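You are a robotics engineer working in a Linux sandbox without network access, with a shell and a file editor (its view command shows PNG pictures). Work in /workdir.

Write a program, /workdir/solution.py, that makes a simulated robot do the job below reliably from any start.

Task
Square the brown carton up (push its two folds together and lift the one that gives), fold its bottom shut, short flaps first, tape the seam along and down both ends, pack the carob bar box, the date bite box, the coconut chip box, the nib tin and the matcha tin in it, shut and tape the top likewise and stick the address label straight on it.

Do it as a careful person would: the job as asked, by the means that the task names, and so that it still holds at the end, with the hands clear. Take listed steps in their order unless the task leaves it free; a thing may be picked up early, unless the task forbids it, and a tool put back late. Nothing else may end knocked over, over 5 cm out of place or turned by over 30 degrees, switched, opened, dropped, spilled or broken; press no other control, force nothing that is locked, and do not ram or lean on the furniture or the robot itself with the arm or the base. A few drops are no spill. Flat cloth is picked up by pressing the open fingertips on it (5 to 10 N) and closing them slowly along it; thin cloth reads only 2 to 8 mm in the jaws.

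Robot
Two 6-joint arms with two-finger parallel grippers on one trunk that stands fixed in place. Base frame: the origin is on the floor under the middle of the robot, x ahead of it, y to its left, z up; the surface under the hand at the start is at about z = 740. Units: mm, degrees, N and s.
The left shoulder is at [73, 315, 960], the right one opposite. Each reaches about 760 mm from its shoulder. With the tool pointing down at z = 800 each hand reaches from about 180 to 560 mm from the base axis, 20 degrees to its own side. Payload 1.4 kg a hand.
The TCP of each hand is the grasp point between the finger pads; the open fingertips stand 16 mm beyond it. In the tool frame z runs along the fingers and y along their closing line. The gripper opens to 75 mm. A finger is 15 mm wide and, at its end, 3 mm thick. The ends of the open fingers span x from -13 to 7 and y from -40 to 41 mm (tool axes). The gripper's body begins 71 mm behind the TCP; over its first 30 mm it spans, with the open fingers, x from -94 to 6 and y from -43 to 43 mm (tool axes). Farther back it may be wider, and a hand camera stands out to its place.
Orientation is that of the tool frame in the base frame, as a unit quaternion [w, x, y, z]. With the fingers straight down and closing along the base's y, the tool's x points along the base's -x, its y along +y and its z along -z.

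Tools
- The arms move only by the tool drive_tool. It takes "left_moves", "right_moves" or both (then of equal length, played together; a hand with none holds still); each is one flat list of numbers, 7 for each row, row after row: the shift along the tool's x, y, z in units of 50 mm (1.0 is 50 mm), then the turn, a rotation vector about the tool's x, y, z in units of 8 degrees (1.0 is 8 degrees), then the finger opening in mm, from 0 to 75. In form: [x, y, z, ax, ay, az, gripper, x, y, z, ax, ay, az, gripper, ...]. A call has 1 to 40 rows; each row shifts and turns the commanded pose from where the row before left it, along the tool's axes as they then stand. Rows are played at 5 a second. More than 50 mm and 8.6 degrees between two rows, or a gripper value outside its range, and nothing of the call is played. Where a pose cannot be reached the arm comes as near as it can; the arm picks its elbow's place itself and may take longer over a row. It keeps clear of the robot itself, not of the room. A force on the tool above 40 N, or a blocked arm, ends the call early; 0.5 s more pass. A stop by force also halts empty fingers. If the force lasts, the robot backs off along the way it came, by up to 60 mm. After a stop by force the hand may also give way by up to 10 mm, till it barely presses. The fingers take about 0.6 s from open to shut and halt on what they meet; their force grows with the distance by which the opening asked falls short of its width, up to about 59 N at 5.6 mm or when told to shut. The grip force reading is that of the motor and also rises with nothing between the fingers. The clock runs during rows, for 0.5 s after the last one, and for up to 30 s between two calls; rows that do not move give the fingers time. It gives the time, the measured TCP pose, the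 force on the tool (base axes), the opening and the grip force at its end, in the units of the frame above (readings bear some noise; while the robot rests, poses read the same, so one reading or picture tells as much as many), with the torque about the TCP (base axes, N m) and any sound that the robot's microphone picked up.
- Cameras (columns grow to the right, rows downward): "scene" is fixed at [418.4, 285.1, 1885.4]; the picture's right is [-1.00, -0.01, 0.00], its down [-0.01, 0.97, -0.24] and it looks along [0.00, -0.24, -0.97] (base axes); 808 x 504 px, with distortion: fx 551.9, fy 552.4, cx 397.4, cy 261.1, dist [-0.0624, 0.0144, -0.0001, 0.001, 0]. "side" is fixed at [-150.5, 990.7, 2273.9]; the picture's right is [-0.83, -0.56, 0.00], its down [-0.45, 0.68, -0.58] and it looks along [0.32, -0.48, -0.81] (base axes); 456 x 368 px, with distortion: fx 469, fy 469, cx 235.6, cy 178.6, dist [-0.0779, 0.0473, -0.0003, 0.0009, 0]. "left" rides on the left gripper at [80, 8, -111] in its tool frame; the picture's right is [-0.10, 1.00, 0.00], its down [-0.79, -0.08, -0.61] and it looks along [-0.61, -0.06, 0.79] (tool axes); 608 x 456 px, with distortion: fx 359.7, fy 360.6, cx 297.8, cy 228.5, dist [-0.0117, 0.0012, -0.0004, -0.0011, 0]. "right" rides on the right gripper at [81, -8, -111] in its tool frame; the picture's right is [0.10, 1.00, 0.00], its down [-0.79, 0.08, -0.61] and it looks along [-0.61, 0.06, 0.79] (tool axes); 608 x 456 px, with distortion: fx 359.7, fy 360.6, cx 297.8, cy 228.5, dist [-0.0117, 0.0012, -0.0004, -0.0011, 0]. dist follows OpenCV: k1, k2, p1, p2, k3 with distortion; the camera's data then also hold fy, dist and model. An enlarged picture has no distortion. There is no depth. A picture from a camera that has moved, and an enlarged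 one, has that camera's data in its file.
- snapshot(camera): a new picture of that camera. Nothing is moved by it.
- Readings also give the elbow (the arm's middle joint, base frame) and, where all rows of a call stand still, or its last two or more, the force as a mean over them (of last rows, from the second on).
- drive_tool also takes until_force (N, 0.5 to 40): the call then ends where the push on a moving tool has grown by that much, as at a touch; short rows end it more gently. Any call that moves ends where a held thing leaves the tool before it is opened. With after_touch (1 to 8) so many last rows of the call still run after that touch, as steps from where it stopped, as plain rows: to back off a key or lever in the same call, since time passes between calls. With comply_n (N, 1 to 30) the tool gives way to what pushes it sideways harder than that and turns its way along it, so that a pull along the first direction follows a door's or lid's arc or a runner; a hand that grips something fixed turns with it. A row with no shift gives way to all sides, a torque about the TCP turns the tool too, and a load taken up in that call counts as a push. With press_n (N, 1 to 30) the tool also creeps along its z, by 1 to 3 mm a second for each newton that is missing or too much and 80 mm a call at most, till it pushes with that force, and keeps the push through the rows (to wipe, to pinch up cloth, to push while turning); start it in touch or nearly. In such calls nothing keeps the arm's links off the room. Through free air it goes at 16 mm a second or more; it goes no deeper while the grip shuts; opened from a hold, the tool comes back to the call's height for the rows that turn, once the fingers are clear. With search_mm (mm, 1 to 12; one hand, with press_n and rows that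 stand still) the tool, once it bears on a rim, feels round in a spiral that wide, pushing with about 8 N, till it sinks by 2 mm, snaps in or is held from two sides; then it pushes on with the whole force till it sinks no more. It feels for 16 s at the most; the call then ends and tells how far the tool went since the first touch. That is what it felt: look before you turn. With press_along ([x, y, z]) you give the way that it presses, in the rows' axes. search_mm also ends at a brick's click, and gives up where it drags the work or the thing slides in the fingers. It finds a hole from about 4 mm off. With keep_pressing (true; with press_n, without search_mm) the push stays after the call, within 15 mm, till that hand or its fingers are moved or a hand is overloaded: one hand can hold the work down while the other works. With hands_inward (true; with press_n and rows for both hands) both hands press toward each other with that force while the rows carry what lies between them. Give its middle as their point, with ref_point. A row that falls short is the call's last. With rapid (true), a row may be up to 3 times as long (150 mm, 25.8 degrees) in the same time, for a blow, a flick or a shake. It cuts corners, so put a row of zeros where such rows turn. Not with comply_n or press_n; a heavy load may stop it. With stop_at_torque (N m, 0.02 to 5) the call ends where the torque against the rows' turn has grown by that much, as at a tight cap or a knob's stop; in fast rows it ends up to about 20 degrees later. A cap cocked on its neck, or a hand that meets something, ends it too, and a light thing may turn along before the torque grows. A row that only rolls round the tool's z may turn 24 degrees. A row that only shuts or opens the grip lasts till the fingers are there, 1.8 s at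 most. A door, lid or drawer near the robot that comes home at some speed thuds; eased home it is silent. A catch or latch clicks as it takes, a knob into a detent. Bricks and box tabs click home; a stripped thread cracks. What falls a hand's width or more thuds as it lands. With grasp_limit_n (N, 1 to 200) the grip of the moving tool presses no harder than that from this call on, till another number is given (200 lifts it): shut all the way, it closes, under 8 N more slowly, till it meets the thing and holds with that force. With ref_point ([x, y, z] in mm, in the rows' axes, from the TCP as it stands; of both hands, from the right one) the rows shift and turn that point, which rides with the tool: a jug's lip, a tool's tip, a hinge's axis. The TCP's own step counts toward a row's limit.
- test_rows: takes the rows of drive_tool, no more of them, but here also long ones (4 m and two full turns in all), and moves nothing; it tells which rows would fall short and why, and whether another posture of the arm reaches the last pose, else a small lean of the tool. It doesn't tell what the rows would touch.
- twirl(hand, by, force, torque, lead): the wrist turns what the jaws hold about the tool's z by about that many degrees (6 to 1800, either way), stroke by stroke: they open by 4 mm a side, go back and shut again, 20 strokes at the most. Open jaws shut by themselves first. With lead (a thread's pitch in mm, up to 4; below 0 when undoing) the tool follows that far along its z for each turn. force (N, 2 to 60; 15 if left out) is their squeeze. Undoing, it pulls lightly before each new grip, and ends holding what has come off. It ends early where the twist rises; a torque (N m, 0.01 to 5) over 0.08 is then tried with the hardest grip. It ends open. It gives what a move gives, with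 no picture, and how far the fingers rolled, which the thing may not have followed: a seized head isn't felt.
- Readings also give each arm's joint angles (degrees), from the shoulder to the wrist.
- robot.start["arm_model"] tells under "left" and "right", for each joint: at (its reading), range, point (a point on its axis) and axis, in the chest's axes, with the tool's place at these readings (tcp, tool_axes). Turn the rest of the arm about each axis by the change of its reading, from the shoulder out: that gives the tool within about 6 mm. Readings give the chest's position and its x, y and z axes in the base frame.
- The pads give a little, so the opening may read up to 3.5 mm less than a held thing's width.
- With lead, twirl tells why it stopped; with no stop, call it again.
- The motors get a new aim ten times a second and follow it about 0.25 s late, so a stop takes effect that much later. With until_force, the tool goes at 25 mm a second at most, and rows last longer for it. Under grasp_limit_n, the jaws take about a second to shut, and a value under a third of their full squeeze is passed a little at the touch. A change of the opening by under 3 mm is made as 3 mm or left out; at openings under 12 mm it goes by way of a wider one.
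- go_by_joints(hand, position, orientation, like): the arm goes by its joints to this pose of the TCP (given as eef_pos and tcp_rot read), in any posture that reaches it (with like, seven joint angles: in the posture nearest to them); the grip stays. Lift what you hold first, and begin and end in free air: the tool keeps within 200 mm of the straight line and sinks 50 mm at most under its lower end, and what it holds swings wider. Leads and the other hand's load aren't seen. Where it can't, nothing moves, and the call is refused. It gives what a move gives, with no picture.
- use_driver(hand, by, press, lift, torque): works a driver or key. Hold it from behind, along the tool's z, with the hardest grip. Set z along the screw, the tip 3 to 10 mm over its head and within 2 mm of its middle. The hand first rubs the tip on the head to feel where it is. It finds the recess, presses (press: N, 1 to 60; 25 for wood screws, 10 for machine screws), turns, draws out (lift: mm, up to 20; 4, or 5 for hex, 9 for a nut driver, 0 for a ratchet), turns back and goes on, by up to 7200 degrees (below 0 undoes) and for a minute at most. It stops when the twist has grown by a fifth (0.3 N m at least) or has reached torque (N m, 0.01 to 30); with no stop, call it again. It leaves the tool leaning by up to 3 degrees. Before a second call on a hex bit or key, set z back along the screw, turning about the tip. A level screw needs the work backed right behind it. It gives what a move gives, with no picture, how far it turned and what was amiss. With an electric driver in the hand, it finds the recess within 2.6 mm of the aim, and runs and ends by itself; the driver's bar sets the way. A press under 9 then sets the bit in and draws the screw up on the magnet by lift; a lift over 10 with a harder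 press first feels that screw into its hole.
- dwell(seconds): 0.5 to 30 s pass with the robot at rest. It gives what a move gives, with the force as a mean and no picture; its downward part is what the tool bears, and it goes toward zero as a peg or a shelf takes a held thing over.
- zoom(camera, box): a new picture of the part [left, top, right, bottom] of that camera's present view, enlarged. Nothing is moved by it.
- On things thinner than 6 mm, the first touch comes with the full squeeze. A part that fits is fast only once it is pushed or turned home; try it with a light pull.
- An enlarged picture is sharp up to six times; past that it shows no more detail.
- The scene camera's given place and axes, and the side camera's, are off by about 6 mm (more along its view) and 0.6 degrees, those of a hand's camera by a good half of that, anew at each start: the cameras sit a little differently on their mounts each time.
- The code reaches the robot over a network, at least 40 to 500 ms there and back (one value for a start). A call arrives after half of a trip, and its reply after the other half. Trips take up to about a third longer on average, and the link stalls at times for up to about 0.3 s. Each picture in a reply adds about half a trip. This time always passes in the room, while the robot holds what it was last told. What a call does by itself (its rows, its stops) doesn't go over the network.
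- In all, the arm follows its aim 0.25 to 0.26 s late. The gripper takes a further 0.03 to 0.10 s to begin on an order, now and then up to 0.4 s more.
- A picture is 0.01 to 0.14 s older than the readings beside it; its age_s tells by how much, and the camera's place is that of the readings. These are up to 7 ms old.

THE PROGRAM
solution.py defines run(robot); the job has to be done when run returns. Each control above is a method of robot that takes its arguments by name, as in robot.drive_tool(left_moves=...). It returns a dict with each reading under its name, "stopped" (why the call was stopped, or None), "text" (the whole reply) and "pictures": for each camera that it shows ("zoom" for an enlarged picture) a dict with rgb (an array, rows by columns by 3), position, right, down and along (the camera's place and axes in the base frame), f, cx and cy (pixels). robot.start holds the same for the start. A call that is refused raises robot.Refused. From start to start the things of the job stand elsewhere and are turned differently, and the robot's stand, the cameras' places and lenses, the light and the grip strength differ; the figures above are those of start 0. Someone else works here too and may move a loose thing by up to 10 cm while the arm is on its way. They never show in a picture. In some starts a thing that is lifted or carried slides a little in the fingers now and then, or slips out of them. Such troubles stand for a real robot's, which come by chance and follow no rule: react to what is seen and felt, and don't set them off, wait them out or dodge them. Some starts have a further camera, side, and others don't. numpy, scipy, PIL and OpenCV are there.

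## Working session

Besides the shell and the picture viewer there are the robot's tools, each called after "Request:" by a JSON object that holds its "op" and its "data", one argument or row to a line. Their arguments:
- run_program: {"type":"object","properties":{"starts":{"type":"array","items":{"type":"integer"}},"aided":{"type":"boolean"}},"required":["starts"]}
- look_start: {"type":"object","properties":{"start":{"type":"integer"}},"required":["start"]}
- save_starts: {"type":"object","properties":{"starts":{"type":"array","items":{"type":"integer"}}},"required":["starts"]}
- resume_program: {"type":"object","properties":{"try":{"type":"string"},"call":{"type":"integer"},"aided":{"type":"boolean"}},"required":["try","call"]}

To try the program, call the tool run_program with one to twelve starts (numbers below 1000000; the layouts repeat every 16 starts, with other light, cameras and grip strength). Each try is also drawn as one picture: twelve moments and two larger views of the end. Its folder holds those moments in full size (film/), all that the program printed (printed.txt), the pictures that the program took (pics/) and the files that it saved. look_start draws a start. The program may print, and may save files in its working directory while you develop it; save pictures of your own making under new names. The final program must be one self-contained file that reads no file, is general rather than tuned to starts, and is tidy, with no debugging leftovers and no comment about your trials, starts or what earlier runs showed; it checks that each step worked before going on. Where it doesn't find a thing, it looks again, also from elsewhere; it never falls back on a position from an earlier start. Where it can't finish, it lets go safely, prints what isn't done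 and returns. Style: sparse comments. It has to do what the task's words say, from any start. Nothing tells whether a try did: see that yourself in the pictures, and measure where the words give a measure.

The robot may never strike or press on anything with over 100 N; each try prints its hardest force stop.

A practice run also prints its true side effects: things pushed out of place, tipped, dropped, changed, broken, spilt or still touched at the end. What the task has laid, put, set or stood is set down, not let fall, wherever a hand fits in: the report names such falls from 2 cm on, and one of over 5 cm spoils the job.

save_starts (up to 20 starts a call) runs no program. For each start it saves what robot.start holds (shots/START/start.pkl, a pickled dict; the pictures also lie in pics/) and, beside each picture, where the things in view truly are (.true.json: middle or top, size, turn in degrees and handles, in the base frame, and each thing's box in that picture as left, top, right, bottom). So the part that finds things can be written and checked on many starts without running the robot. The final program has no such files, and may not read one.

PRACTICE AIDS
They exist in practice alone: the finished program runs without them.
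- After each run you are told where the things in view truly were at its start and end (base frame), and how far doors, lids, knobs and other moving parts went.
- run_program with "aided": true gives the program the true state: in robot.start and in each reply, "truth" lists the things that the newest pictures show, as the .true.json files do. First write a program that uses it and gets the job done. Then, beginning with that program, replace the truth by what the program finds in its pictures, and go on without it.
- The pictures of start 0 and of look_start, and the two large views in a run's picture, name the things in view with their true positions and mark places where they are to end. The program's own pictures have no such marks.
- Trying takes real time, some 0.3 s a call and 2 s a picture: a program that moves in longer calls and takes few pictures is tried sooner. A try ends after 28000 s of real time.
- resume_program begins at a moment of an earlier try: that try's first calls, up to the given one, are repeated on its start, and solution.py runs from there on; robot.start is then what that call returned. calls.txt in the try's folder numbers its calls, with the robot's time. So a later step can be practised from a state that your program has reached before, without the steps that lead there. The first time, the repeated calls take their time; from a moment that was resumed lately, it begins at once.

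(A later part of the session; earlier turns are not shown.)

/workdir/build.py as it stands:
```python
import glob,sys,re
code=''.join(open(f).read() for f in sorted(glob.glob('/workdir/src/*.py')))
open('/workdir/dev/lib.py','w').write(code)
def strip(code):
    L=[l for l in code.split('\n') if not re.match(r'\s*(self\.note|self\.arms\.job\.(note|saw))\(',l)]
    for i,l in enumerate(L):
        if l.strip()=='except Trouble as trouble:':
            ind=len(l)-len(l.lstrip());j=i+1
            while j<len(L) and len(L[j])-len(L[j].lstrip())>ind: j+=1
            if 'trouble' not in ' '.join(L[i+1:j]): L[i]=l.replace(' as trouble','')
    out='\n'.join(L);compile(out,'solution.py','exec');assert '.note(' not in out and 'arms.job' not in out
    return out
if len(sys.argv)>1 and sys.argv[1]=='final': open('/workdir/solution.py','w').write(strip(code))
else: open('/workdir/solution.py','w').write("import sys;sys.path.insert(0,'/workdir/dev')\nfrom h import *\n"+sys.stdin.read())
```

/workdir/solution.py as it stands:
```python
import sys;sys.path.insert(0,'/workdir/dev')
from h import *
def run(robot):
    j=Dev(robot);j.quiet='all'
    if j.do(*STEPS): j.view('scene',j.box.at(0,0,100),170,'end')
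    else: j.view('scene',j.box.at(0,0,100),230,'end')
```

```bash
cd /workdir && cat src/a_geometry.py src/b_arms.py
```

```text
"""Squares up the brown carton, tapes its bottom, packs it, tapes its top and labels it."""
import re
from contextlib import suppress

import cv2
import numpy as np
from scipy import ndimage
from scipy.optimize import least_squares
from scipy.spatial.transform import Rotation

rad, deg = np.radians, np.degrees
TABLE = 740.0
UP = np.array([0.0, 0.0, 1.0])
DOWN = np.diag([-1.0, 1.0, -1.0])
SIDE = {"left": 1, "right": -1}
LOW = np.array([-148, -88, 17, -88, 2, -118.0])
HIGH = np.array([173, 118, 175, 88, 178, 118.0])
STIFFNESS = np.array([78, 80, 80, 28, 11, 10.0])  # N m per radian


class Trouble(Exception):
    """A step did not have its effect."""


def V(*a):
    return np.array(a, float)


def unit(v):
    return np.asarray(v, float) / np.linalg.norm(v)


def rx(a):
    c, s = np.cos(rad(a)), np.sin(rad(a))
    return np.array([[1, 0, 0], [0, c, -s], [0, s, c]])


def ry(a):
    c, s = np.cos(rad(a)), np.sin(rad(a))
    return np.array([[c, 0, s], [0, 1, 0], [-s, 0, c]])


def rz(a):
    c, s = np.cos(rad(a)), np.sin(rad(a))
    return np.array([[c, -s, 0], [s, c, 0], [0, 0, 1]])


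def rotvec(R):
    return deg(Rotation.from_matrix(R).as_rotvec())


def from_rotvec(v):
    return Rotation.from_rotvec(rad(v)).as_matrix()


def wrap(a, period=360.0):
    return (a + period / 2) % period - period / 2


def heading(v):
    return deg(np.arctan2(v[1], v[0]))


class Place:
    """A level frame on the table. A carton's seam runs along its y."""

    def __init__(self, x, y, yaw):
        self.origin, self.yaw, self.axes = V(x, y, TABLE), float(yaw), rz(yaw)

    def numbers(self):
        return V(*self.origin[:2], self.yaw)

    def at(self, x, y, z):
        return self.origin + self.axes @ V(x, y, z)

    def local(self, p):
        return (p - self.origin) @ self.axes

    def tip(self, x, y, z, attitude, grip=None):
        """Waypoint that puts the fingertips at a point of this frame."""
        R = self.axes @ attitude
        return self.at(x, y, z) - 16 * R[:, 2], R, grip

    def moved(self, x=0, y=0, yaw=0):
        return Place(*self.at(x, y, 0)[:2], self.yaw + yaw)

    def towards(self, other, k):
        return Place(*(self.origin + k * (other.origin - self.origin))[:2], self.yaw + k * (other.yaw - self.yaw))

    def near(self, other, mm, degrees):
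        return np.linalg.norm(self.origin - other.origin) < mm and abs(self.yaw - other.yaw) < degrees


def shoulder(hand):
    return V(60, 300 * SIDE[hand], 960)


def ik(hand, p, R):
    """Joint angles for a TCP pose and their least margin to a limit, in degrees."""
    s = SIDE[hand]
    w = p - R @ V(44, 0, 166.3) - shoulder(hand)
    yaw = heading(w)
    N = rz(-yaw) @ R @ DOWN
    lean = deg(np.arcsin(np.clip(-N[1, 2], -1, 1)))
    pitch = deg(np.arctan2(N[0, 2], N[2, 2]))
    roll = deg(np.arctan2(N[1, 0], N[1, 1]))
    r = np.hypot(w[0], w[1]) - 20 + 74 * np.sin(rad(pitch))
    h = w[2] + 74 * np.cos(rad(pitch))
    span = np.hypot(r, h)
    d = np.clip(span, 20, 516.2)
    q2 = deg(np.arctan2(r, h) - np.arccos((d * d + 264 ** 2 - 252.24 ** 2) / (2 * 264 * d)))
    q3 = deg(np.arccos((d * d - 264 ** 2 - 252.24 ** 2) / (2 * 264 * 252.24))) + 13.76
    q = V(-s * yaw, q2, q3, wrap(pitch + 180 - q2 - q3), 90 + s * lean, s * roll)
    return q, min(np.min(q - LOW), np.min(HIGH - q), (512 - span) / 1.5)


def links(hand, q):
    """Shoulder, elbow, wrist pitch, wrist centre, TCP and tool axes for joint angles."""
    s = SIDE[hand]
    Z = rz(-s * q[0])
    a = shoulder(hand) + Z @ V(20, 0, 0)
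    b = a + Z @ ry(q[1]) @ V(0, 0, 264)
    c = b + Z @ ry(q[1] + q[2] - 90) @ V(245, 0, 60)
    P = Z @ ry(q[1] + q[2] + q[3] - 180)
    w = c + P @ V(0, 0, -74)
    R = P @ rx(s * (q[4] - 90)) @ rz(s * q[5]) @ DOWN
    return a, b, c, w, w + R @ V(44, 0, 166.3), R


def jacobian(hand, q):
    """TCP shift (m) and turn for one radian of each joint."""
    p, R = links(hand, q)[4:]
    J = np.zeros((6, 6))
    for i in range(6):
        p1, R1 = links(hand, q + 0.01 * np.eye(6)[i])[4:]
        D = R1 @ R.T
        J[:, i] = np.r_[(p1 - p) / 1000, D[2, 1], D[0, 2], D[1, 0]] / rad(0.01)
    return J


def sag(hand, q):
    """Degrees by which the links give under their own weight, unseen by the readings."""
    a, b, c, w, p, R = links(hand, q)
    pitch, centre = rz(-SIDE[hand] * q[0])[:, 1], p + R @ V(-25, 0, -110)
    lean = SIDE[hand] * np.cross(pitch, (c - w) / 74)
    terms = ((pitch, centre - a + 1.5 * ((b + c) / 2 - a)), (pitch, centre - b + 0.75 * (c - b)), (pitch, centre - c), (lean, centre - w))
    torque = [0.0098 * (axis[1] * lever[0] - axis[0] * lever[1]) for axis, lever in terms]
    return V(0, *torque, 0) * V(0, 0.08, 0.05, 0.6, 1.3, 0)


class Build:
    """How an arm departs from its readings: joint zeros, the base's shift and turn, the camera's shift and turn."""
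    SPREAD = np.repeat([3, 3, 15, 2, 2.5, 0.3], 3)

    def __init__(self, hand, numbers=np.zeros(18)):
        self.hand, self.numbers, self.pivot = hand, numbers, shoulder(hand)
        self.zeros, self.shift, self.turn = numbers[:6], numbers[6:9], from_rotvec(numbers[9:12])
        self.camera_shift, self.camera_turn = numbers[12:15], from_rotvec(numbers[15:])

    def links(self, q):
        *points, R = links(self.hand, q + self.zeros + sag(self.hand, q))
        return *(self.pivot + self.shift + (points - self.pivot) @ self.turn.T), self.turn @ R

    def joints(self, p, R):
        q = ik(self.hand, self.pivot + (p - self.shift - self.pivot) @ self.turn, self.turn.T @ R)[0] - self.zeros
        return q - sag(self.hand, q)

    def camera(self, q, position, axes):
        """True place of the hand's camera from the place that is given."""
        (p0, R0), (p, R) = links(self.hand, q)[4:], self.links(q)[4:]
        return p + R @ ((position - p0) @ R0 + self.camera_shift), R @ R0.T @ axes @ self.camera_turn


def margin(hand, waypoints):
    return min(ik(hand, *w[:2])[1] for w in waypoints)


STAY = (None, None, None)
FREE = {"left": V(0, 0, 0), "right": V(0, 0, 0)}


def both(*pairs, hands=SIDE):
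    return {hand: [pair[hand] for pair in pairs] for hand in hands}


class Arms:
    """Drives the arms along waypoints (position, axes, opening), making up for their soft, sticky joints."""

    def __init__(self, robot):
        self.robot, self.now = robot, robot.start
        self.build = {h: Build(h) for h in SIDE}
        self.aim, self.sent = {h: self.pose(h) for h in SIDE}, {h: self.reading(h) for h in SIDE}
        self.grip = {h: float(np.clip(self.width(h), 0, 75)) for h in SIDE}
        self.sense, self.wrench, self.offset = ({h: np.zeros(6) for h in SIDE} for _ in range(3))
        self.sounds, self.rest = [], {h: (V(290, 350 * s, 1010), ry(-20) @ DOWN) for h, s in SIDE.items()}

    def call(self, control, **arguments):
        try:
            reply = getattr(self.robot, control)(**arguments)
        except self.robot.Refused as refusal:
            raise Trouble(f"{control} was refused: {refusal}")
        if "left_eef_pos" in reply:
            self.now = reply
        for line in re.findall(r"heard: (.*)", reply["text"]):
            self.sounds += re.findall(r"[a-z]+", line)
        return reply

    def reading(self, hand):
        w, x, y, z = self.now[hand + "_tcp_rot"]
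        return V(*self.now[hand + "_eef_pos"]), Rotation.from_quat([x, y, z, w]).as_matrix()

    def joints(self, hand):
        return ik(hand, *self.reading(hand))[0]

    def pose(self, hand):
        return self.build[hand].links(self.joints(hand))[4:]

    def tip(self, hand):
        p, R = self.pose(hand)
        return p + 16 * R[:, 2]

    def width(self, hand):
        return self.now[hand + "_gripper_width"]

    def dwell(self, seconds):
        self.call("dwell", seconds=seconds)

    def by_joints(self, hand, p, R):
        """Also makes sure that the robot's commanded pose is the one that later rows count from."""
        asked = links(hand, np.clip(self.build[hand].joints(p, R), LOW + 3, HIGH - 3))[4:]
        x, y, z, w = Rotation.from_matrix(asked[1]).as_quat().tolist()
        reply = self.call("go_by_joints", hand=hand, position=asked[0].tolist(), orientation=[w, x, y, z])
        for state in (self.sense, self.wrench, self.offset):
            state[hand] = np.zeros(6)
        self.aim[hand], self.sent[hand] = (self.pose(hand), self.reading(hand)) if reply["stopped"] else ((p, R), asked)
        if reply["stopped"]:
            raise Trouble(reply["stopped"])

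    def regain(self, hands):
        """Makes the commanded poses known again after a stop; hands that are too close together back off first."""
        for backed in (False, True):
            try:
                for h in hands:
                    self.by_joints(h, *self.pose(h))
                return
            except Trouble:
                if backed:
                    raise
                self.call("drive_tool", **{h + "_moves": [0, 0, -0.4, 0, 0, 0, self.grip[h]] * 5 for h in hands})

    def interpolate(self, paths, speed, spin, by_joints):
        poses, at, grip = [], dict(self.aim), dict(self.grip)
        for i in range(max(map(len, paths.values()))):
            goal, n = {}, 1
            for h, path in paths.items():
                p, R, opening = path[min(i, len(path) - 1)]
                goal[h] = (at[h][0] if p is None else p, at[h][1] if R is None else R)
                grip[h] = grip[h] if opening is None else opening
                way = np.linalg.norm(goal[h][0] - at[h][0]) / speed
                n = max(n, int(np.ceil(max(way, np.linalg.norm(rotvec(at[h][1].T @ goal[h][1])) / spin) - 1e-6)))
            for k in np.arange(1, n + 1) / n:
                step = {}
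                for h, (p, R) in goal.items():
                    p0, R0 = at[h]
                    if by_joints:
                        arch = V(0, -min(1, 7 * k, 7 * (1 - k)) * min(6, np.linalg.norm(p - p0) / 40), 0, 0, 0, 0)
                        step[h] = (*links(h, (1 - k) * ik(h, p0, R0)[0] + k * ik(h, p, R)[0] + arch)[4:], grip[h])
                    else:
                        step[h] = (p0 + k * (p - p0), R0 @ from_rotvec(k * rotvec(R0.T @ R)), grip[h])
                poses.append(step)
            at.update(goal)
        return poses

    def command(self, hand, q, sense, wrench):
        """The pose to ask for so that the arm stands at q and pushes with the wrench."""
        reach = np.linalg.norm((links(hand, q)[3] - shoulder(hand))[:2])
        friction = V(0.27, 0.95 + 0.003 * (reach - 330), 0.87, 0.72, 0.6, 0.55)
        give = deg(jacobian(hand, q).T @ wrench / STIFFNESS) if wrench.any() else 0
        return links(hand, np.clip(q + give + friction * sense + self.offset[hand], LOW + 3, HIGH - 3))[4:]

    def move(self, left=None, right=None, speed=30, spin=6, hold=2, push=None, ramp=3, by_joints=False, again=True, **options):
        """Speed and spin are per row; push gives each hand a force or wrench, reached over ramp rows and kept."""
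        paths = {h: path for h, path in (("left", left), ("right", right)) if path}
        push = push or {}
        paths.update({h: [STAY] for h in push if h not in paths})
        poses = self.interpolate(paths, speed, spin, by_joints)
        poses += poses[-1:] * hold
        for h in paths:
            if margin(h, [poses[-1][h]]) < -25:
                raise Trouble(f"the {h} hand cannot reach there")
        before, sent, rows = dict(self.wrench), dict(self.sent), []
        self.wrench.update({h: np.r_[w, np.zeros(6)][:6] for h, w in push.items()})
        joints, wanted = {h: self.build[h].joints(*self.aim[h]) for h in paths}, {h: self.wrench[h] for h in paths}
        for i, step in enumerate(poses):
            goal, n, k = {}, 1, min(1, (i + 1) / min(ramp, len(poses)))
            for h in paths:
                q = self.build[h].joints(*step[h][:2])
                self.sense[h], joints[h] = np.clip(self.sense[h] + (q - joints[h]) / 0.12, -1, 1), q
                p, R = goal[h] = self.command(h, q, self.sense[h], (1 - k) * before[h] + k * self.wrench[h])
                n = max(n, int(np.linalg.norm(p - sent[h][0]) / 49) + 1,
                        int(np.linalg.norm(rotvec(sent[h][1].T @ R)) / 8.4) + 1)
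            for rest in range(n, 0, -1):
                row = {"step": i}
                for h, (p, R) in goal.items():
                    shift, turn = (p - sent[h][0]) / rest, rotvec(sent[h][1].T @ R) / rest
                    row[h] = np.round(np.r_[sent[h][1].T @ shift / 50, turn / 8, step[h][2]], 7).tolist()
                    sent[h] = (sent[h][0] + shift, sent[h][1] @ from_rotvec(turn))
                rows.append(row)
        for i in range(0, len(rows), 40):
            part = rows[i:i + 40]
            reply = self.call("drive_tool", **{h + "_moves": sum((row[h] for row in part), []) for h in paths}, **options)
            self.grip.update({h: part[-1][h][6] for h in paths})
            stop = reply["stopped"]
            short = [float(x) for pair in re.findall(r"short by ([\d.]+) mm and ([\d.]+)", reply["text"]) for x in pair]
            if stop or short:
                self.regain(paths)
                if stop or max(short) > 22:
                    raise Trouble(stop or "a pose was out of reach")
                if again:
                    rest = both(*poses[part[-1]["step"]:], hands=paths)
                    self.move(**rest, speed=speed, spin=spin, push=wanted, again=False, **options)
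                return
        self.sent = sent
        self.aim.update({h: poses[-1][h][:2] for h in paths})

    def go(self, hand, *waypoints, push=None, **options):
        self.move(**{hand: list(waypoints) or [STAY]}, push=None if push is None else {hand: push}, **options)

    def shift(self, hand, by, **options):
        self.go(hand, (self.aim[hand][0] + by, None, None), **options)

    def fingers(self, hand, opening, hold=3, **options):
        self.go(hand, (None, None, opening), hold=hold, **options)

    def trim(self, hand, held=(), gain=0.7, lever=V(0, 0, 0)):
        """Offsets the joints against the pose error, except in the directions in which the lever's end is held."""
        (p, R), (p0, R0) = self.pose(hand), self.aim[hand]
        error = np.r_[(p0 - p) / 1000, rad(rotvec(R0 @ R.T))]
        for normal in held:
            error[:3] -= normal * (normal @ (error[:3] + np.cross(error[3:], lever / 1000)))
        change = deg(np.linalg.solve(jacobian(hand, ik(hand, p0, R0)[0]), error))
        self.offset[hand] = np.clip(self.offset[hand] + gain * change, -8, 8)

    def settle(self, *hands, times=1):
        for _ in range(times):
            for h in hands:
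                self.trim(h)
            self.move(**{h: [STAY] for h in hands}, hold=1)

    def untrim(self, *hands):
        for h in hands or SIDE:
            self.offset[h] = np.zeros(6)

    def park(self, *hands):
        """Takes hands that are in free air out of the cameras' way."""
        self.untrim(*hands)
        hands = hands or tuple(SIDE)
        self.move(**{h: [(*self.rest[h], None)] for h in hands},
                  speed=40, spin=8, hold=0, by_joints=True, push={h: FREE[h] for h in hands})
        for h in hands:
            self.by_joints(h, *self.aim[h])
```

```bash
cd /workdir && cat src/c2_eyes.py
```

```text
TALL, SHORT = 179.0, 106.0  # height of the shut end, bottom up and bottom down
BOARD, FEEDER = 8, 75
# Width, length and height of the goods, and their hues
GOODS = {"carob bar box": ((50, 120, 32), -90), "date bite box": ((48, 95, 36), 14), "coconut chip box": ((45, 90, 36), 132),
         "nib tin": ((54, 54, 38), -36), "matcha tin": ((54, 54, 38), 72)}
RED = -38
GUN = Pattern([drum(37, 8.5, 36, [57]), block((-152, -23), (-28.5, -6.5), (22, 52))])
GUN_BOARD = Pattern([block((-165, 165), (-85, 85), [BOARD])], border=10)
SLOTS = Pattern([block((51 * s, 122 * s), (-3, 3), [12]) for s in (1, -1)])


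def good_pattern(name):
    w, l, h = GOODS[name][0]
    zs = (BOARD + 4, BOARD + h)
    if w == l:
        return Pattern([drum(0, 0, w / 2, zs)], [drum(0, 0, 0.41 * w, zs[1:])])
    return Pattern([block((-w / 2, w / 2), (-l / 2, l / 2), zs)], [block((-0.3 * w, 0.3 * w), (-0.43 * l, 0.43 * l), zs[1:])])


def see_good(view, name, guess, radius):
    """Of the two ways round, the one is given that suits the left hand's wrist."""
    (w, l, _), hue = GOODS[name]
    least = 0.8 * view.wood if 0 < hue < 30 else 0.15
    place, score = good_pattern(name).find(view, view.hue(hue, least), guess, radius, 0 if w == l else 90 if radius > 60 else 25)
    square = heading(place.origin - shoulder("left")) + 90
    yaw = square if w == l else square + wrap(place.yaw - square + 12, 180) - 12 if radius > 60 else place.yaw
    return Place(*place.origin[:2], yaw), score


def see_gun(view, guess, radius):
    place, score = GUN.find(view, view.hue(RED, 0.3), guess, radius, 180 if radius > 200 else 35)
    return Place(*place.origin[:2], wrap(place.yaw)), score


def see_label(view, guess, radius, height=FEEDER):
    """The label's x points from its overhanging end to the feeder."""
    light = cv2.morphologyEx(view.colour[..., 0], cv2.MORPH_CLOSE, np.ones((int(4 * view.scale(guess.origin)) | 1,) * 2))
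    level = np.median(light[view.brown]) if view.brown.any() else np.median(light)
    white = np.clip((light - level + 0.5) / 0.6, 0, 1) * np.clip((0.8 * view.wood - np.abs(view.colour[..., 1])) / 0.12, 0, 1)
    pattern = Pattern([block((-57, 57), (-38, 38), [height])], border=12)
    place, score = pattern.find(view, white.astype(np.float32), guess, radius, 90 if radius > 60 else 20)
    away = heading(place.origin - shoulder("right"))
    return Place(*place.origin[:2], wrap(place.yaw - away, 180) + away), score


def fit_flat(view, guess, radius, degrees, scaled=False):
    """Place of the flat carton, how well it shows, and by what share it looks too large."""
    def model(n):
        return guess.at(n[0], n[1], 0) + FLAT_ENDS * (1 + n[3] / 100) @ rz(guess.yaw + n[2]).T

    scale, n = view.scale(guess.origin), np.zeros(4)
    coarse = Match(view, model, FLAT_WIDTHS, n, int(scale * (1.5 * radius + 5 * degrees)) + 8)
    n = coarse.best(grid((radius, 2), (radius, 2), (degrees, 0.7), (0, 1)), 2 * scale)
    for sigmas in ((4, 3, 3, 2), (2, 1.5, 1.5)):
        n = n + Match(view, model, FLAT_WIDTHS, n, 12).refine(V(20, 20, 5, 2 if scaled else 0.01), n * V(0, 0, 0, 1), sigmas)
    return guess.moved(*n[:3]), Match(view, model, FLAT_WIDTHS, n, 6).score(), n[3] / 100


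def find_flat(view, guess, radius):
    light, size = view.colour[..., 0], int(12 * view.scale(guess.origin)) | 1
    dark = cv2.morphologyEx(light, cv2.MORPH_BLACKHAT, np.ones((size, size)))
    among_card = cv2.blur(view.brown.astype(np.float32), (3 * size, 3 * size)) > 0.6
    slots = SLOTS.find(view, np.clip(dark / 0.8, 0, 1) * among_card, guess, radius, 90)[0]
    place, score, _ = max((fit_flat(view, slots.moved(yaw=turn).moved(y=40), 10, 2) for turn in (0, 180)), key=lambda fit: fit[1])
    return Place(*place.origin[:2], wrap(place.yaw)), score


def outline(face):
    return [(a, b, 0) for a, b in zip(face, np.roll(face, -1, 0))]


def standing(top, shear, angles):
    """Faces and lines of the standing carton; the flaps are the far and near long ones, then the left and right short ones."""
    faces, lines = [], []
    for (out, half, wide, hinge), angle in zip(((V(1, 0, 0), 77, 107, 2), (V(-1, 0, 0), 77, 107, 2),
                                               (V(0, 1, 0), 112, 72, 5.7), (V(0, -1, 0), 112, 72, 5.7)), angles):
        across, foot, edge = np.cross(UP, out), out * (half + 1), out * half + UP * (top - hinge)
        tip = edge + 75 * (np.cos(rad(angle)) * UP - np.sin(rad(angle)) * out)
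        wall = V(*[foot + s * (wide + 6) * across + z * UP for s, z in ((-1, top - hinge), (-1, 0), (1, 0), (1, top - hinge))])
        flap = V(edge - wide * across, tip - wide * across, tip + wide * across, edge + wide * across)
        faces += [wall, flap]
        lines += outline(wall)[1:] + outline(flap)[:3]
    skew = V((1, np.sin(rad(shear)), 0), (0, 1, 0), (0, 0, 1))
    ends, widths = pieces(lines)
    return V(*faces) @ skew, ends @ skew, widths


def shut(top, shear):
    """Faces and lines of the carton with its upper end shut."""
    ring = V((78, 113, 0), (-78, 113, 0), (-78, -113, 0), (78, -113, 0)) @ V((1, np.sin(rad(shear)), 0), (0, 1, 0), (0, 0, 1))
    lid = ring + (top - 1) * UP
    walls = [V(a, b, b + (top - 1) * UP, a + (top - 1) * UP) for a, b in zip(ring, np.roll(ring, -1, 0))]
    return V(lid, *walls), *pieces([line for wall in walls for line in outline(wall)[:3]])


def lying(angle):
    """Faces and lines of the opened carton that lies on a long wall."""
    rise = 150 * V(0, -np.cos(rad(angle)), np.sin(rad(angle))) + 3.5 * UP
    ring, x = [V(0, 111, 0), V(0, -111, 0), V(0, -111, 0) + rise, V(0, 111, 0) + rise], V(1, 0, 0)
    faces = V(*[(a - 124 * x, a + 124 * x, b + 124 * x, b - 124 * x) for a, b in zip(ring, np.roll(ring, -1, 0))])
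    lines = []
    for s in (1, -1):
        lines += [(rise + a, rise + b, width) for a, b, width in (
            (V(126 * s, -107, 0), V(126 * s, 107, 0), 0), (V(50.7 * s, -107, 0), V(50.7 * s, 107, 0), 3),
            (V(-50, 111 * s, 0), V(50, 111 * s, 0), 0), (V(51, 107 * s, 0), V(126, 107 * s, 0), 0),
            (V(-51, 107 * s, 0), V(-126, 107 * s, 0), 0))]
        lines += [(V(-124, 112 * s, 1), V(124, 112 * s, 1), 0), (V(126 * s, -107, 2), V(126 * s, 107, 2), 0)]
        lines += [(V(122 * s, y, 3), V(122 * s, y, -6) + rise, 0) for y in (111, -111)]
    return faces, *pieces(lines)


def unhidden(eye, points, faces):
    ray = eye - points
    ray /= np.linalg.norm(ray, axis=1)[:, None]
    shown = np.ones(len(points), bool)
    for corner, u, _, v in faces:
        normal = np.cross(u - corner, v - corner)
        distance = (corner - points) @ normal / (ray @ normal + 1e-9)
        hit = (points + distance[:, None] * ray - corner) @ np.linalg.pinv(V(u - corner, v - corner))
        shown &= ~((distance > 8) & np.all((hit > 0) & (hit < 1), 1))
    return shown


class Solid:
    """Fits a carton to a view. Its numbers are x, y and yaw from the guess, then those of its shape."""

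    def __init__(self, view, shape, guess, numbers):
        self.view, self.shape, self.guess, self.start = view, shape, guess, np.r_[0, 0, 0, numbers].astype(float)
        self.n, self.scale = self.start.copy(), view.scale(guess.origin + 100 * UP)

    def placed(self, n):
        place = self.guess.moved(*n[:3])
        faces, ends, widths = self.shape(*n[3:])
        return place.origin + faces @ place.axes.T, place.origin + ends @ place.axes.T, widths

    def match(self, n, mm):
        faces, ends, widths = self.placed(n)
        shown = unhidden(self.view.position, ends.mean(1), faces)
        return Match(self.view, lambda m: self.placed(m)[1], widths, n, int(mm * self.scale) + 4, shown)

    def locate(self, radius, degrees):
        changes = grid((radius, 3), (radius, 3), (degrees, 1.5))
        changes = np.c_[changes, np.zeros((len(changes), len(self.n) - 3))]
        self.n += self.match(self.n, 1.5 * radius + 2.5 * degrees).best(changes, 3 * self.scale)

    def scan(self, i, values):
        """Tries the values for one number, with a slight liking for the expected one."""
        def worth(value):
            match = self.match(np.where(np.arange(len(self.n)) == i, value, self.n), 3)
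            moving = np.abs(match.slope[:, i]) > 0
            share = (match.strength[moving].max(1).sum() + 2) / (match.seen[moving].max(1).sum() + 3)
            return share - min(0.09, 0.003 * abs(value - self.start[i]))

        self.n[i] = max(values, key=worth)

    def refine(self, spread):
        for sigmas in ((3, 2.5, 2), (2, 1.5, 1.5)):
            self.n += self.match(self.n, 8).refine(np.r_[8, 8, 3, spread], 0 * self.n, V(*sigmas) * self.scale)
        return self.guess.moved(*self.n[:3]), self.match(self.n, 3).score()


def fit_tube(view, guess, radius):
    solid = Solid(view, lying, guess, [90])
    solid.locate(radius, 15)
    place, score = solid.refine([4])
    return (place, solid.n[3]), score


def fit_box(view, guess, radius, top, likely):
    """Begins with the likely flaps, and with other shapes and turns only if they fit badly."""
    flaps = likely[0]
    least = np.where(np.min(likely, 0) > V(180, 180, 45, 45), 42, -18)  # a short flap that has been folded stays so
    shapes = [[0, *angles] for angles in likely] + [[-7, *flaps], [7, *flaps], [0, *flaps[:2], 0, 0], [0, 0, 0, 55, 55], [-20, 0, 0, 0, 0]]
    turns = (0, 36, -36, 72, -72)
    starts = [(0, shape) for shape in shapes] if radius < 100 else [(a, shape) for shape in shapes[:2] for a in turns]
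    fits = []
    for turn, shape in starts:
        solid = Solid(view, lambda shear, *angles: standing(top, shear, angles), guess.moved(yaw=turn), shape)
        solid.locate(radius, 18)
        for stage in range(3):
            for i in range(4, 8) if stage else ():
                solid.scan(i, np.arange(least[i - 4], 91, 6))
            solid.refine([3, 3, 3, 3, 3])
            solid.locate(6, 3)
            place, score = solid.refine([3, 4, 4, 4, 4])
            surprise = np.minimum(np.abs(solid.n[4:] - flaps), 40).sum()
            fits.append(((place, solid.n[3], solid.n[4:].copy()), score - 0.0005 * surprise))
        if max(score for _, score in fits) > 0.845:
            break
    return max(fits, key=lambda fit: fit[1])


def fit_shut(view, guess, radius, top):
    fits = []
    for shear in (0, -4, 4):
        solid = Solid(view, lambda shear: shut(top, shear), guess, [shear])
        solid.locate(radius, 18)
        fits.append(solid.refine([2]))
    return max(fits, key=lambda fit: fit[1])


def tape_share(view, box, top):
    """Along what share of the seam tape shows: a band that is unlike the card beside it, and no dark gap."""
    spots = V(*[[box.at(x, y, top) for x in (-55, -48, -8, -4, 0, 4, 8, 48, 55)] for y in range(-96, 97, 4)])
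    pixels = view.project(spots)
    colour, seen = view.sample(view.colour, pixels), view.sample(view.open, pixels).min(1) > 0.5
    change = colour[:, 2:7] - np.median(colour[:, [0, 1, 7, 8]], axis=1)[:, None]
    taped = (np.linalg.norm(change.mean(1) * V(0.6, 1, 1), axis=1) > 0.045) & (change[..., 0].min(1) > -0.4)
    taped &= np.abs(colour[:, 1, 0] - colour[:, 7, 0]) < 0.2
    return taped[seen].sum() / max(seen.sum(), 25)


def sight_flat(view, flat):
    """Finds the flat carton in a hand's picture; gives its points, and the picture's lines that they lie on."""
    ends = flat.origin + FLAT_ENDS @ flat.axes.T

    def model(n):
        return view.position + ((ends - view.position) @ view.axes - n[3:]) @ from_rotvec(n[:3]) @ view.axes.T

    n, still = np.zeros(6), (0, 1)
    n += Match(view, model, FLAT_WIDTHS, n, 90).best(grid((11, 0.5), (11, 0.5), (9, 1), still, still, still), 3)
    n += Match(view, model, FLAT_WIDTHS, n, 30).best(grid((1.5, 0.3), (1.5, 0.3), (2, 0.5), still, still, (24, 4)), 2)
    rough = np.r_[n[:3], 0, 0, 0]
    for sigmas in ((6, 5, 4, 4, 3), (4, 3, 2.5, 2, 2), (2, 2, 1.5, 1.5)):
        n += Match(view, model, FLAT_WIDTHS, n, 16).refine(V(3, 3, 3, 15, 15, 15), n - rough, sigmas)
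    match = Match(view, model, FLAT_WIDTHS, n, 8)
    offset, trust = match.targets(np.zeros(6), 1.5)
    if match.score() > 0.52 and trust.sum() > 15:
        return ends.mean(1), match.middle + offset[:, None] * match.normal, match.normal * np.sqrt(trust)[:, None]


def fit_build(hand, sightings):
    """The arm's build that explains the sightings (joints, view, points, pixels, normals); drops those that stay far off."""
    def errors(numbers):
        build = Build(hand, numbers)
        for q, view, points, pixels, normals in sightings:
            view.position, view.axes = build.camera(q, *view.given)
            yield np.sum((view.project(points) - pixels) * normals, 1)

    while len(sightings) >= 4:
        fit = least_squares(lambda x: np.concatenate([*errors(x), 3 * x / Build.SPREAD]), np.zeros(18), loss="soft_l1",
                            f_scale=1.5, x_scale=Build.SPREAD, max_nfev=30)
        misfit = [np.linalg.norm(error) / np.linalg.norm(sighting[4]) for error, sighting in zip(errors(fit.x), sightings)]
        if max(misfit) < 2.5:
            return Build(hand, fit.x)
        del sightings[np.argmax(misfit)]
    return Build(hand)


def vantages(hand, target, count):
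    """Postures, as different as can be, in which the hand's camera looks at the target."""
    rng, found = np.random.default_rng(0), []
    for yaw, pitch, lean, roll, distance in rng.uniform((-135, -15, -30, -60, 240), (135, 40, 30, 60, 340), (1500, 5)):
        R = rz(yaw) @ ry(-pitch) @ rx(lean) @ DOWN @ rz(roll)
        p = target - R @ (V(80, 8 * SIDE[hand], -111) + distance * V(-0.39, 0, 0.92))
        q, room = ik(hand, p, R)
        if room > 12 and 865 < p[2] < 970 and 230 < p[0] < 510 and -130 < p[1] * SIDE[hand] < 330 and links(hand, q)[3][2] > 950:
            found.append((p, R, q * V(2, 1, 1, 1, 1, 0.6)))
    chosen = found[:1]
    while len(chosen) < min(count, len(found)):
        chosen.append(max(found, key=lambda a: min(np.linalg.norm(a[2] - b[2]) for b in chosen)))
    return [(p, R, 75) for p, R, q in sorted(chosen, key=lambda a: a[2][5])]


def rim(xs, ys):
    corners = V((xs[0], ys[0]), (xs[1], ys[0]), (xs[1], ys[1]), (xs[0], ys[1]))
    return np.vstack([np.linspace(a, b, 16, endpoint=False) for a, b, _ in outline(corners)])


FLAT_RIM = rim((-125, 125), (-183, 183))


class Room:
    """The bare table, from a view in which the carton still lies flat."""
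    CENTRE, HALF, STEP = V(450, -100, TABLE + 3), 700, 3

    def __init__(self, view, flat):
        brown, known = view.plan(view.brown.astype(np.float32), self.CENTRE, self.HALF, self.STEP)
        bare = ((brown > 0.5) & (known > 0.5)).astype(np.uint8)
        carton = cv2.fillConvexPoly(np.zeros_like(bare), cv2.convexHull(self.cells(flat.origin + FLAT_ENDS[:, 0] @ flat.axes.T)), 1)
        carton = cv2.dilate(carton, np.ones((3, 3)))
        parts = ndimage.label(cv2.morphologyEx(bare | carton, cv2.MORPH_OPEN, np.ones((4, 4))))[0]
        bare = parts == parts[tuple(self.cells(flat.origin)[::-1])]
        wood = cv2.morphologyEx((bare & (carton == 0)).astype(np.uint8), cv2.MORPH_OPEN, np.ones((4, 4)))
        table = cv2.fillConvexPoly(np.zeros_like(carton), cv2.convexHull(cv2.findNonZero(wood)), 1)
        self.inland = (ndimage.distance_transform_edt(table) - ndimage.distance_transform_edt(1 - table)) * self.STEP
        taken = ndimage.binary_opening(~bare & (self.inland > 12) & (known > 0.5), np.ones((5, 5)))
        self.space = (ndimage.distance_transform_edt(~taken) - ndimage.distance_transform_edt(taken)) * self.STEP

    def cells(self, points):
        n = self.HALF // self.STEP
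        return np.clip(np.round((points[..., :2] - self.CENTRE[:2]) / self.STEP) + n, 0, 2 * n).astype(np.int32)

    def least(self, chart, places, points):
        """Least value of the chart under the points, for each place (x, y, yaw)."""
        x, y, yaw = np.moveaxis(places[..., None], -2, 0)
        spots = x + 1j * y + np.exp(1j * rad(yaw)) * (points @ [1, 1j])
        cells = self.cells(np.stack([spots.real, spots.imag], -1))
        return chart[cells[..., 1], cells[..., 0]].min(-1)

    def slack(self, middles):
        """By how many millimetres the flat carton, with its middle at these places, lies well enough to be squared."""
        yaw = middles[..., 2]
        x, y = middles[..., 0] - 75 * np.sin(rad(yaw)), middles[..., 1] + 75 * np.cos(rad(yaw))
        return np.min([self.least(self.space, middles, FLAT_RIM) - 2, self.least(self.space, middles, rim((-12, 12), (-204, 204))) - 5,
                       self.least(self.inland, middles, rim((-60, 60), (-215, 215))),
                       x - 358, 450 - x, y + 125, 100 - y, (492 + 1.9 * yaw - x - 0.9 * y) / 1.3,
                       3 * (yaw + 10 - np.maximum(y - 30, 0) / 8), 3 * (20 - yaw)], 0)

    def next_slide(self, middle):
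        """End of the next straight slide on the way to a good place; None if there is no way."""
        here = middle.numbers()
        ticks = [np.arange(low, high, step) + (at - low) % step for low, high, step, at in
                 zip((250, -330, -130), (560, 110, 130), (8, 8, 4), here)]
        places = np.stack(np.meshgrid(*ticks, indexing="ij"), -1)
        slack = np.stack([self.slack(part) for part in places])
        clearance = np.stack([self.least(self.space, part, FLAT_RIM) for part in places])
        overhang = np.stack([np.maximum(50 - self.least(self.inland, part, np.zeros((1, 2))), 0) for part in places])
        toll, cost = 1 + np.maximum(10 - clearance, 0) ** 2 / 12 + overhang, 3 * np.maximum(18 - slack, 0) + 1e4 * (slack < 0)
        for _ in range(70):
            cost = np.minimum(cost, ndimage.minimum_filter(cost, 3, mode="nearest") + toll)
        at, steps = np.array([np.argmin(np.abs(t - v)) for t, v in zip(ticks, here)]), grid(*[(1, 1)] * 3)
        if cost[tuple(at)] > 1e4:
            return None
        path = []
        while not path or cost[path[-1]] < 3 * max(18 - slack[path[-1]], 0) + 1e4 * (slack[path[-1]] < 0):
            near = np.clip(at + steps, 0, V(*cost.shape) - 1).astype(int)
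            at = near[np.argmin(cost[tuple(near.T)] + 0.01 * np.abs(steps).sum(1))]
            path.append(tuple(at))
        if min(clearance[cell] for cell in path) < min(clearance[path[0]], 0) - 5:
            return None
        for i, end in reversed(list(enumerate(path))):
            allowed = min(8, *(clearance[cell] for cell in path[:i + 1])) - 3
            line = np.linspace(here, places[end], 12)[1:]
            if i < 2 or (abs(line[-1, 2] - here[2]) <= 40 and self.least(self.space, line, FLAT_RIM).min() >= allowed):
                return Place(*places[end])

    def nearest(self, wish, points):
        """The place near the wished one at which the points have room."""
        places = wish.numbers() + grid((45, 3), (60, 3), (0, 1))
        shortfall = np.maximum(22 - self.least(self.space, places, points), 0)
        return Place(*places[np.argmin(4 * shortfall + np.linalg.norm(places - wish.numbers(), axis=1))])


class Eyes:
    def __init__(self, arms):
        self.arms = arms
        pictures = arms.robot.start.get("pictures", {})
        self.fixed = {name: View(pictures[name]) for name in ("scene", "side") if name in pictures}
        self.shift, self.missed = {name: np.zeros(3) for name in self.fixed}, None

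    def look(self, camera, around=None, radius=0):
        arms, box = self.arms, None
        if around is not None:
            whole = self.fixed[camera]
            centre, half = whole.project(around - self.shift[camera]), radius * whole.scale(around)
            half = np.minimum(half * whole.size / whole.size[1], whole.size / 2)
            centre = np.clip(centre, half, whole.size - half)
            box = [int(v) for v in (*(centre - half), *(centre + half))]
        reply = arms.call("zoom", camera=camera, box=box) if box else arms.call("snapshot", camera=camera)
        view = View(reply["pictures"]["zoom" if box else camera])
        if camera in SIDE:
            view.position, view.axes = arms.build[camera].camera(arms.joints(camera), *view.given)
        else:
            view.position = view.position + self.shift[camera]
        for h in SIDE:
            view.cover(arms.build[h].links(arms.joints(h)), arms.width(h), own=h == camera)
        return view

    def from_hand(self, target):
        """A view of the target from the nearer hand, held high."""
        hand = "left" if target[1] > 0 else "right"
        way = target - shoulder(hand)
        p = shoulder(hand) + rz(heading(way)) @ V(300, 0, 70)
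        pitch = deg(np.arctan2(np.hypot(*way[:2]) - 230, 1130 - target[2])) - 24
        self.arms.go(hand, (p, rz(heading(way)) @ ry(-np.clip(pitch, 0, 40)) @ DOWN, None), by_joints=True, hold=4)
        view = self.look(hand)
        self.arms.park(hand)
        return view

    def seek(self, what, see, around, size, radius, least):
        """Looks for a thing near where it should be, then farther afield and from elsewhere."""
        wide = max(radius, 130)
        for camera, r in (("scene", radius), *((camera, wide) for camera in self.fixed), (None, wide)):
            view = self.look(camera, around, size + r) if camera else self.from_hand(around)
            found, score = see(view, r)
            self.arms.job.saw(what, camera, view, found, score, least)
            if score > least:
                return found
        raise Trouble(f"the {what} was not found")

    def below(self, hand, see, guess, least):
        """Where a hand that is about to take a thing sees it. Missed twice in one place, it is only hard to see from there."""
        view = self.look(hand)
        found, score = see(view, guess, 45)
        self.arms.job.saw("below", hand, view, found, score, least, guess)
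        if score > least:
            return found
        missed, self.missed = self.missed, guess
        if missed and missed.near(guess, 15, 360):
            return guess
        raise Trouble("it is not where it was")

    def clear_the_view(self):
        """Chooses resting places from which the arms hide little of the table."""
        eye = self.fixed["scene"].position
        table = block(np.linspace(220, 640, 8), np.linspace(-570, 420, 16), (TABLE + 30,))
        points = np.vstack([table, block(np.linspace(270, 560, 6), np.linspace(-170, 150, 6), (TABLE + 250,))])
        rays = (points - eye) / np.linalg.norm(points - eye, axis=1)[:, None]
        for h, s in SIDE.items():
            def hidden(pose):
                centres, radii = zip(*spheres(links(h, ik(h, *pose)[0])))
                return (np.linalg.norm(np.cross((centres - eye)[:, None], rays), axis=2) < V(*radii)[:, None] + 15).any(0).sum()

            places = [(a, shoulder(h) + rz(s * a) @ V(r, 0, 60)) for r in (235, 195, 160) for a in (12, 30, 50, 70)]
            poses = [(p, rz(s * a) @ ry(-15) @ DOWN) for a, p in places if p[1] > -445]
            self.arms.rest[h] = min(poses, key=hidden)

    def flat(self, guess, radius=30):
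        return self.seek("flat carton", lambda view, r: find_flat(view, guess.moved(y=-40), r), guess.at(0, -75, 10), 190, radius, 0.58)

    def first_flat(self):
        """Finds the carton; its size tells how far off the cameras are, and the scene camera sets the frame for all."""
        flat = self.flat(self.flat(Place(420, -20, 0), 330))
        for camera in self.fixed:
            view = self.look(camera, flat.at(0, -75, 10), 230)
            seen, score, excess = fit_flat(view, flat, 45, 2, scaled=True)
            if score > 0.58:
                self.shift[camera] += excess * (seen.origin - view.position) + flat.origin - seen.origin
        return flat

    def calibrate(self, hand, flat):
        """Learns the arm's build from what its camera sees of the flat carton."""
        arms, shots = self.arms, []
        for pose in vantages(hand, flat.at(0, -75, 10), 10):
            arms.go(hand, pose, by_joints=True, speed=45, spin=8, hold=3)
            shots.append((arms.joints(hand), self.look(hand)))
        arms.park(hand)
        for _ in range(2):
            for q, view in shots:
                view.position, view.axes = arms.build[hand].camera(q, *view.given)
            sightings = [(q, view, *lines) for q, view in shots if (lines := sight_flat(view, flat))]
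            arms.build[hand] = fit_build(hand, sightings)
            self.arms.job.note("build", hand, len(sightings), arms.build[hand].numbers)
        arms.by_joints(hand, *arms.rest[hand])
        return len(sightings) >= 6

    def tube(self, guess):
        return self.seek("opened carton", lambda view, r: fit_tube(view, guess, r), guess.at(0, 0, 90), 160, 45, 0.6)

    def box(self, guess, top, likely):
        """Place of the standing carton, how far it is out of square, and the angles of its flaps."""
        return self.seek("carton", lambda view, r: fit_box(view, guess, r, top, likely), guess.at(0, 0, 0.7 * top), 145, 42, 0.74)

    def taped(self, guess, top):
        """Place of the shut carton, or None if no tape shows along its seam."""
        def see(view, radius):
            box, score = fit_shut(view, guess, radius, top)
            return (box, tape_share(view, box, top)), score

        box, share = self.seek("shut carton", see, guess.at(0, 0, 0.7 * top), 145, 42, 0.68)
        return box if share > 0.8 else None

    def gun(self, guess, radius=40):
        return self.seek("tape gun", lambda view, r: see_gun(view, guess, r), guess.at(0, 0, 50), 150, radius, 0.55)

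    def board(self, guess):
        return self.seek("tape gun's board", lambda view, r: GUN_BOARD.find(view, 1 - view.brown.astype(np.float32), guess, r, 20),
                         guess.at(0, 0, BOARD), 170, 60, 0.55)

    def good(self, name, guess, radius=70):
        return self.seek(name, lambda view, r: see_good(view, name, guess, r), guess.at(0, 0, 40), 60, radius, 0.5)

    def label(self, guess, radius=70, height=FEEDER):
        return self.seek("address label", lambda view, r: see_label(view, guess, r, height), guess.at(0, 0, height), 70, radius, 0.6)

    def label_gone(self, place):
        view = self.look("scene", place.at(0, 0, FEEDER), 110)
        found, score = see_label(view, place, 20)
        self.arms.job.saw("address label", "scene", view, found, score, 0.5)
        return score < 0.5
```

```bash
cd /workdir && cat lg.sh batch.sh; ls runs | tail -15; ./lg.sh 132_start45 "gun|handle|FAILED|stop|STOP" 200 | tail -40
```

```text
#!/bin/bash
# lg.sh run [pattern]: short log of every start of a run
for d in /workdir/runs/$1_*; do echo "--- $(basename $d)"; grep -E "${2:-FAILED|STOP|MISSED|!!|==|build}" $d/log.txt | sed -E 's/== ([a-z_]+) done (#[0-9]+) t[0-9]+/\1\2/' | cut -c1-${3:-130} | awk '/^[a-z_]+#/{printf "%s ",$0;n=1;next}{if(n)print "";n=0;print}END{if(n)print ""}'; done
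#!/bin/bash
cd /workdir; python build.py <<'F'
def run(robot):
    j=Dev(robot);j.quiet='all'
    if j.do(*STEPS): j.view('scene',j.box.at(0,0,100),170,'end')
    else: j.view('scene',j.box.at(0,0,100),230,'end')
F
128_start14
128_start15
129_start15
130_start15
131_start15
132_start32
132_start33
132_start34
132_start37
132_start38
132_start39
132_start40
132_start42
132_start45
132_start47
--- 132_start45_*grep: /workdir/runs/132_start45_*/log.txt: No such file or directory
```

```bash
cd /workdir && ls runs/132_start45; sed -n '/== pack/,$p' runs/132_start45/log.txt | cut -c1-200 | tail -50; echo; grep -n -B6 -A8 "leant" runs/132_start34/log.txt | cut -c1-220
```

```text
calls.txt
end.pkl
end.png
film
film.png
log.txt
pics
printed.txt
saw_0004_flat.pkl
saw_0005_flat.pkl
saw_0054_flat.pkl
saw_0056_gun.pkl
saw_0057_gun.pkl
saw_0058_label.pkl
saw_0059_label.pkl
saw_0060_box.pkl
saw_0061_box.pkl
saw_0062_box.pkl
saw_0063_box.pkl
saw_0064_box.pkl
saw_0065_box.pkl
saw_0066_tin.pkl
saw_0067_tin.pkl
saw_0068_tin.pkl
saw_0069_tin.pkl
saw_0082_flat.pkl
saw_0103_carton.pkl
saw_0115_carton.pkl
saw_0135_carton.pkl
saw_0159_carton.pkl
saw_0194_carton.pkl
saw_0195_gun.pkl
saw_0199_below.pkl
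saw_0211_gun.pkl
saw_0212_gun.pkl
saw_0216_below.pkl
saw_0281_gun.pkl
saw_0282_carton.pkl
saw_0304_carton.pkl
saw_0315_carton.pkl
saw_0316_box.pkl
saw_0320_below.pkl
saw_0336_box.pkl
saw_0340_below.pkl
saw_0356_box.pkl
saw_0360_below.pkl
saw_0376_tin.pkl
saw_0380_below.pkl
saw_0396_tin.pkl
saw_0400_below.pkl
saw_0416_carton.pkl
saw_0435_carton.pkl
saw_0459_carton.pkl
saw_0493_carton.pkl
saw_0494_gun.pkl
saw_0498_below.pkl
saw_0509_gun.pkl
saw_0518_gun.pkl
saw_0527_gun.pkl
saw_0535_gun.pkl
saw_0544_gun.pkl
saw_0553_gun.pkl
sight_0029.pkl
sight_0052.pkl
solution.py
state2.pkl
#482 fold 28 22 5,3
#483 fold 36 29 6,3
#484 fold 43 37 6,4
#485 fold 51 47 6,4
#486 fold 61 58 6,4
#487 fold 72 71 6,4
#488 fold 85 86 5,4
#493 saw carton scene 453,-28,60 0 51,43,94,91 0.86 err 0,0,0 true l90 b50 f41 l87 r87
== fold_flaps done #493 t1048
#494 saw tape gun scene 459,-474,36 0.86 err -2,2,-1
#498 saw below right 457,-478,36 0.78 err -2,-4,0
#500 handle 22
#502 STOP stopped in row 4 (right hand): the held thing left the tool; the commanded pose is now the measured one
#503 FAILED lift_gun stopped in row 4 (right hand): the held thing left the tool; the commanded pose is now the
#509 saw tape gun scene 444,-525,37 0.86 err -1,2,0
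#510 STOP stopped in row 18 (right hand): the arm was blocked; the commanded pose is now the measured one
#510 ## the right forearm leant on something, up to 21 N
#511 FAILED lift_gun stopped in row 18 (right hand): the arm was blocked; the commanded pose is now the measure
#513 STOP stopped in row 6 (right hand): the arm was blocked; the commanded pose is now the measured one
#513 ## the right forearm leant on something, up to 17 N
#518 saw tape gun scene 444,-525,37 0.86 err -1,2,0
#519 STOP stopped in row 18 (right hand): the arm was blocked; the commanded pose is now the measured one
#519 ## the right forearm leant on something, up to 26 N
#520 FAILED lift_gun stopped in row 18 (right hand): the arm was blocked; the commanded pose is now the measure
#522 STOP stopped in row 6 (right hand): the arm was blocked; the commanded pose is now the measured one
#522 ## the right forearm leant on something, up to 19 N
#527 saw tape gun scene 444,-525,37 0.86 err -1,2,0
#528 STOP stopped in row 17 (right hand): the arm was blocked; the commanded pose is now the measured one
#528 ## the right forearm leant on something, up to 21 N
#529 FAILED lift_gun stopped in row 17 (right hand): the arm was blocked; the commanded pose is now the measure
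#531 ## the right forearm leant on something, up to 4 N
#535 saw tape gun scene 444,-525,37 0.86 err -1,2,0
#536 STOP stopped in row 18 (right hand): the arm was blocked; the commanded pose is now the measured one
#536 ## the right forearm leant on something, up to 32 N
#537 FAILED lift_gun stopped in row 18 (right hand): the arm was blocked; the commanded pose is now the measure
#539 STOP stopped in row 6 (right hand): the arm was blocked; the commanded pose is now the measured one
#539 ## the right forearm leant on something, up to 12 N
#544 saw tape gun scene 444,-525,37 0.86 err -1,2,0
#545 STOP stopped in row 18 (right hand): the arm was blocked; the commanded pose is now the measured one
#545 ## the right forearm leant on something, up to 21 N
#546 FAILED lift_gun stopped in row 18 (right hand): the arm was blocked; the commanded pose is now the measure
#548 STOP stopped in row 5 (right hand): the arm was blocked; the commanded pose is now the measured one
#548 ## the right forearm leant on something, up to 10 N
#553 saw tape gun scene 444,-525,37 0.86 err -1,2,0
#554 STOP stopped in row 18 (right hand): the arm was blocked; the commanded pose is now the measured one
#554 ## the right forearm leant on something, up to 22 N
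#555 FAILED lift_gun stopped in row 18 (right hand): the arm was blocked; the commanded pose is now the measure
#557 STOP stopped in row 4 (right hand): the arm was blocked; the commanded pose is now the measured one
#557 ## the right forearm leant on something, up to 11 N
#561 FAILED END the tape gun could not be picked up ['tape', 'take_gun']

223-#606 roll 120,-64,-57 -8,0 -> 118,-58 22 rip rip snap rip rip rip rip rip rip rip rip rip rip rip rip rip rip rip snap rip
224-#607 roll 122,-64,-50 -5,0 -> 118,-61 22 
225-#608 roll 122,-64,-43 -5,0 -> 118,-61 22 
226-#609 roll 122,-64,-36 -5,0 -> 120,-60 22 snap
227-#610 roll 148,-30,-25 0,0 -> 144,-36 22 snap
228-#624 STOP stopped in row 5 (right hand): the arm was blocked; the commanded pose is now the measured one
229:#624 ## the right forearm leant on something, up to 21 N
230-#625 FAILED leave_seam stopped in row 5 (right hand): the arm was blocked; the commanded pose is now the measured
231:#627 ## the right forearm leant on something, up to 12 N
232:#628 ## the right forearm leant on something, up to 5 N
233-#631 saw shut carton scene 433,-18,60 100 0.85
234-== tape done #631 t1279
235-#632 saw tape gun scene 529,-392,52 0.85 err -8,0,0
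236-#636 saw below right 529,-390,53 0.59 err 0,2,0
237-#638 handle 22
238-#648 saw tape gun scene 507,-347,-15 0.86 err -5,2,-2
239-#649 saw tape gun scene 507,-347,-15 0.86 err -5,2,-2
240-== gun_back done #649 t1310
```

```bash
cd /workdir && ls dev | head -80; cat build.py; sed -n 1,140p dev/harness.py 2>/dev/null
```

```text
__pycache__
cal.pkl
cal.py
cal2.py
cal3.py
cal4.py
core.py
d.py
d_steps_v1.txt
ed.py
g.py
h.py
lib.py
s1.py
s2.py
s3.py
s4.py
st.py
t1.py
t2.py
t3.py
t4.py
t5.py
t6.py
t7.py
t8.py
t9.py
x.py
import glob,sys,re
code=''.join(open(f).read() for f in sorted(glob.glob('/workdir/src/*.py')))
open('/workdir/dev/lib.py','w').write(code)
def strip(code):
    L=[l for l in code.split('\n') if not re.match(r'\s*(self\.note|self\.arms\.job\.(note|saw))\(',l)]
    for i,l in enumerate(L):
        if l.strip()=='except Trouble as trouble:':
            ind=len(l)-len(l.lstrip());j=i+1
            while j<len(L) and len(L[j])-len(L[j].lstrip())>ind: j+=1
            if 'trouble' not in ' '.join(L[i+1:j]): L[i]=l.replace(' as trouble','')
    out='\n'.join(L);compile(out,'solution.py','exec');assert '.note(' not in out and 'arms.job' not in out
    return out
if len(sys.argv)>1 and sys.argv[1]=='final': open('/workdir/solution.py','w').write(strip(code))
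else: open('/workdir/solution.py','w').write("import sys;sys.path.insert(0,'/workdir/dev')\nfrom h import *\n"+sys.stdin.read())
```

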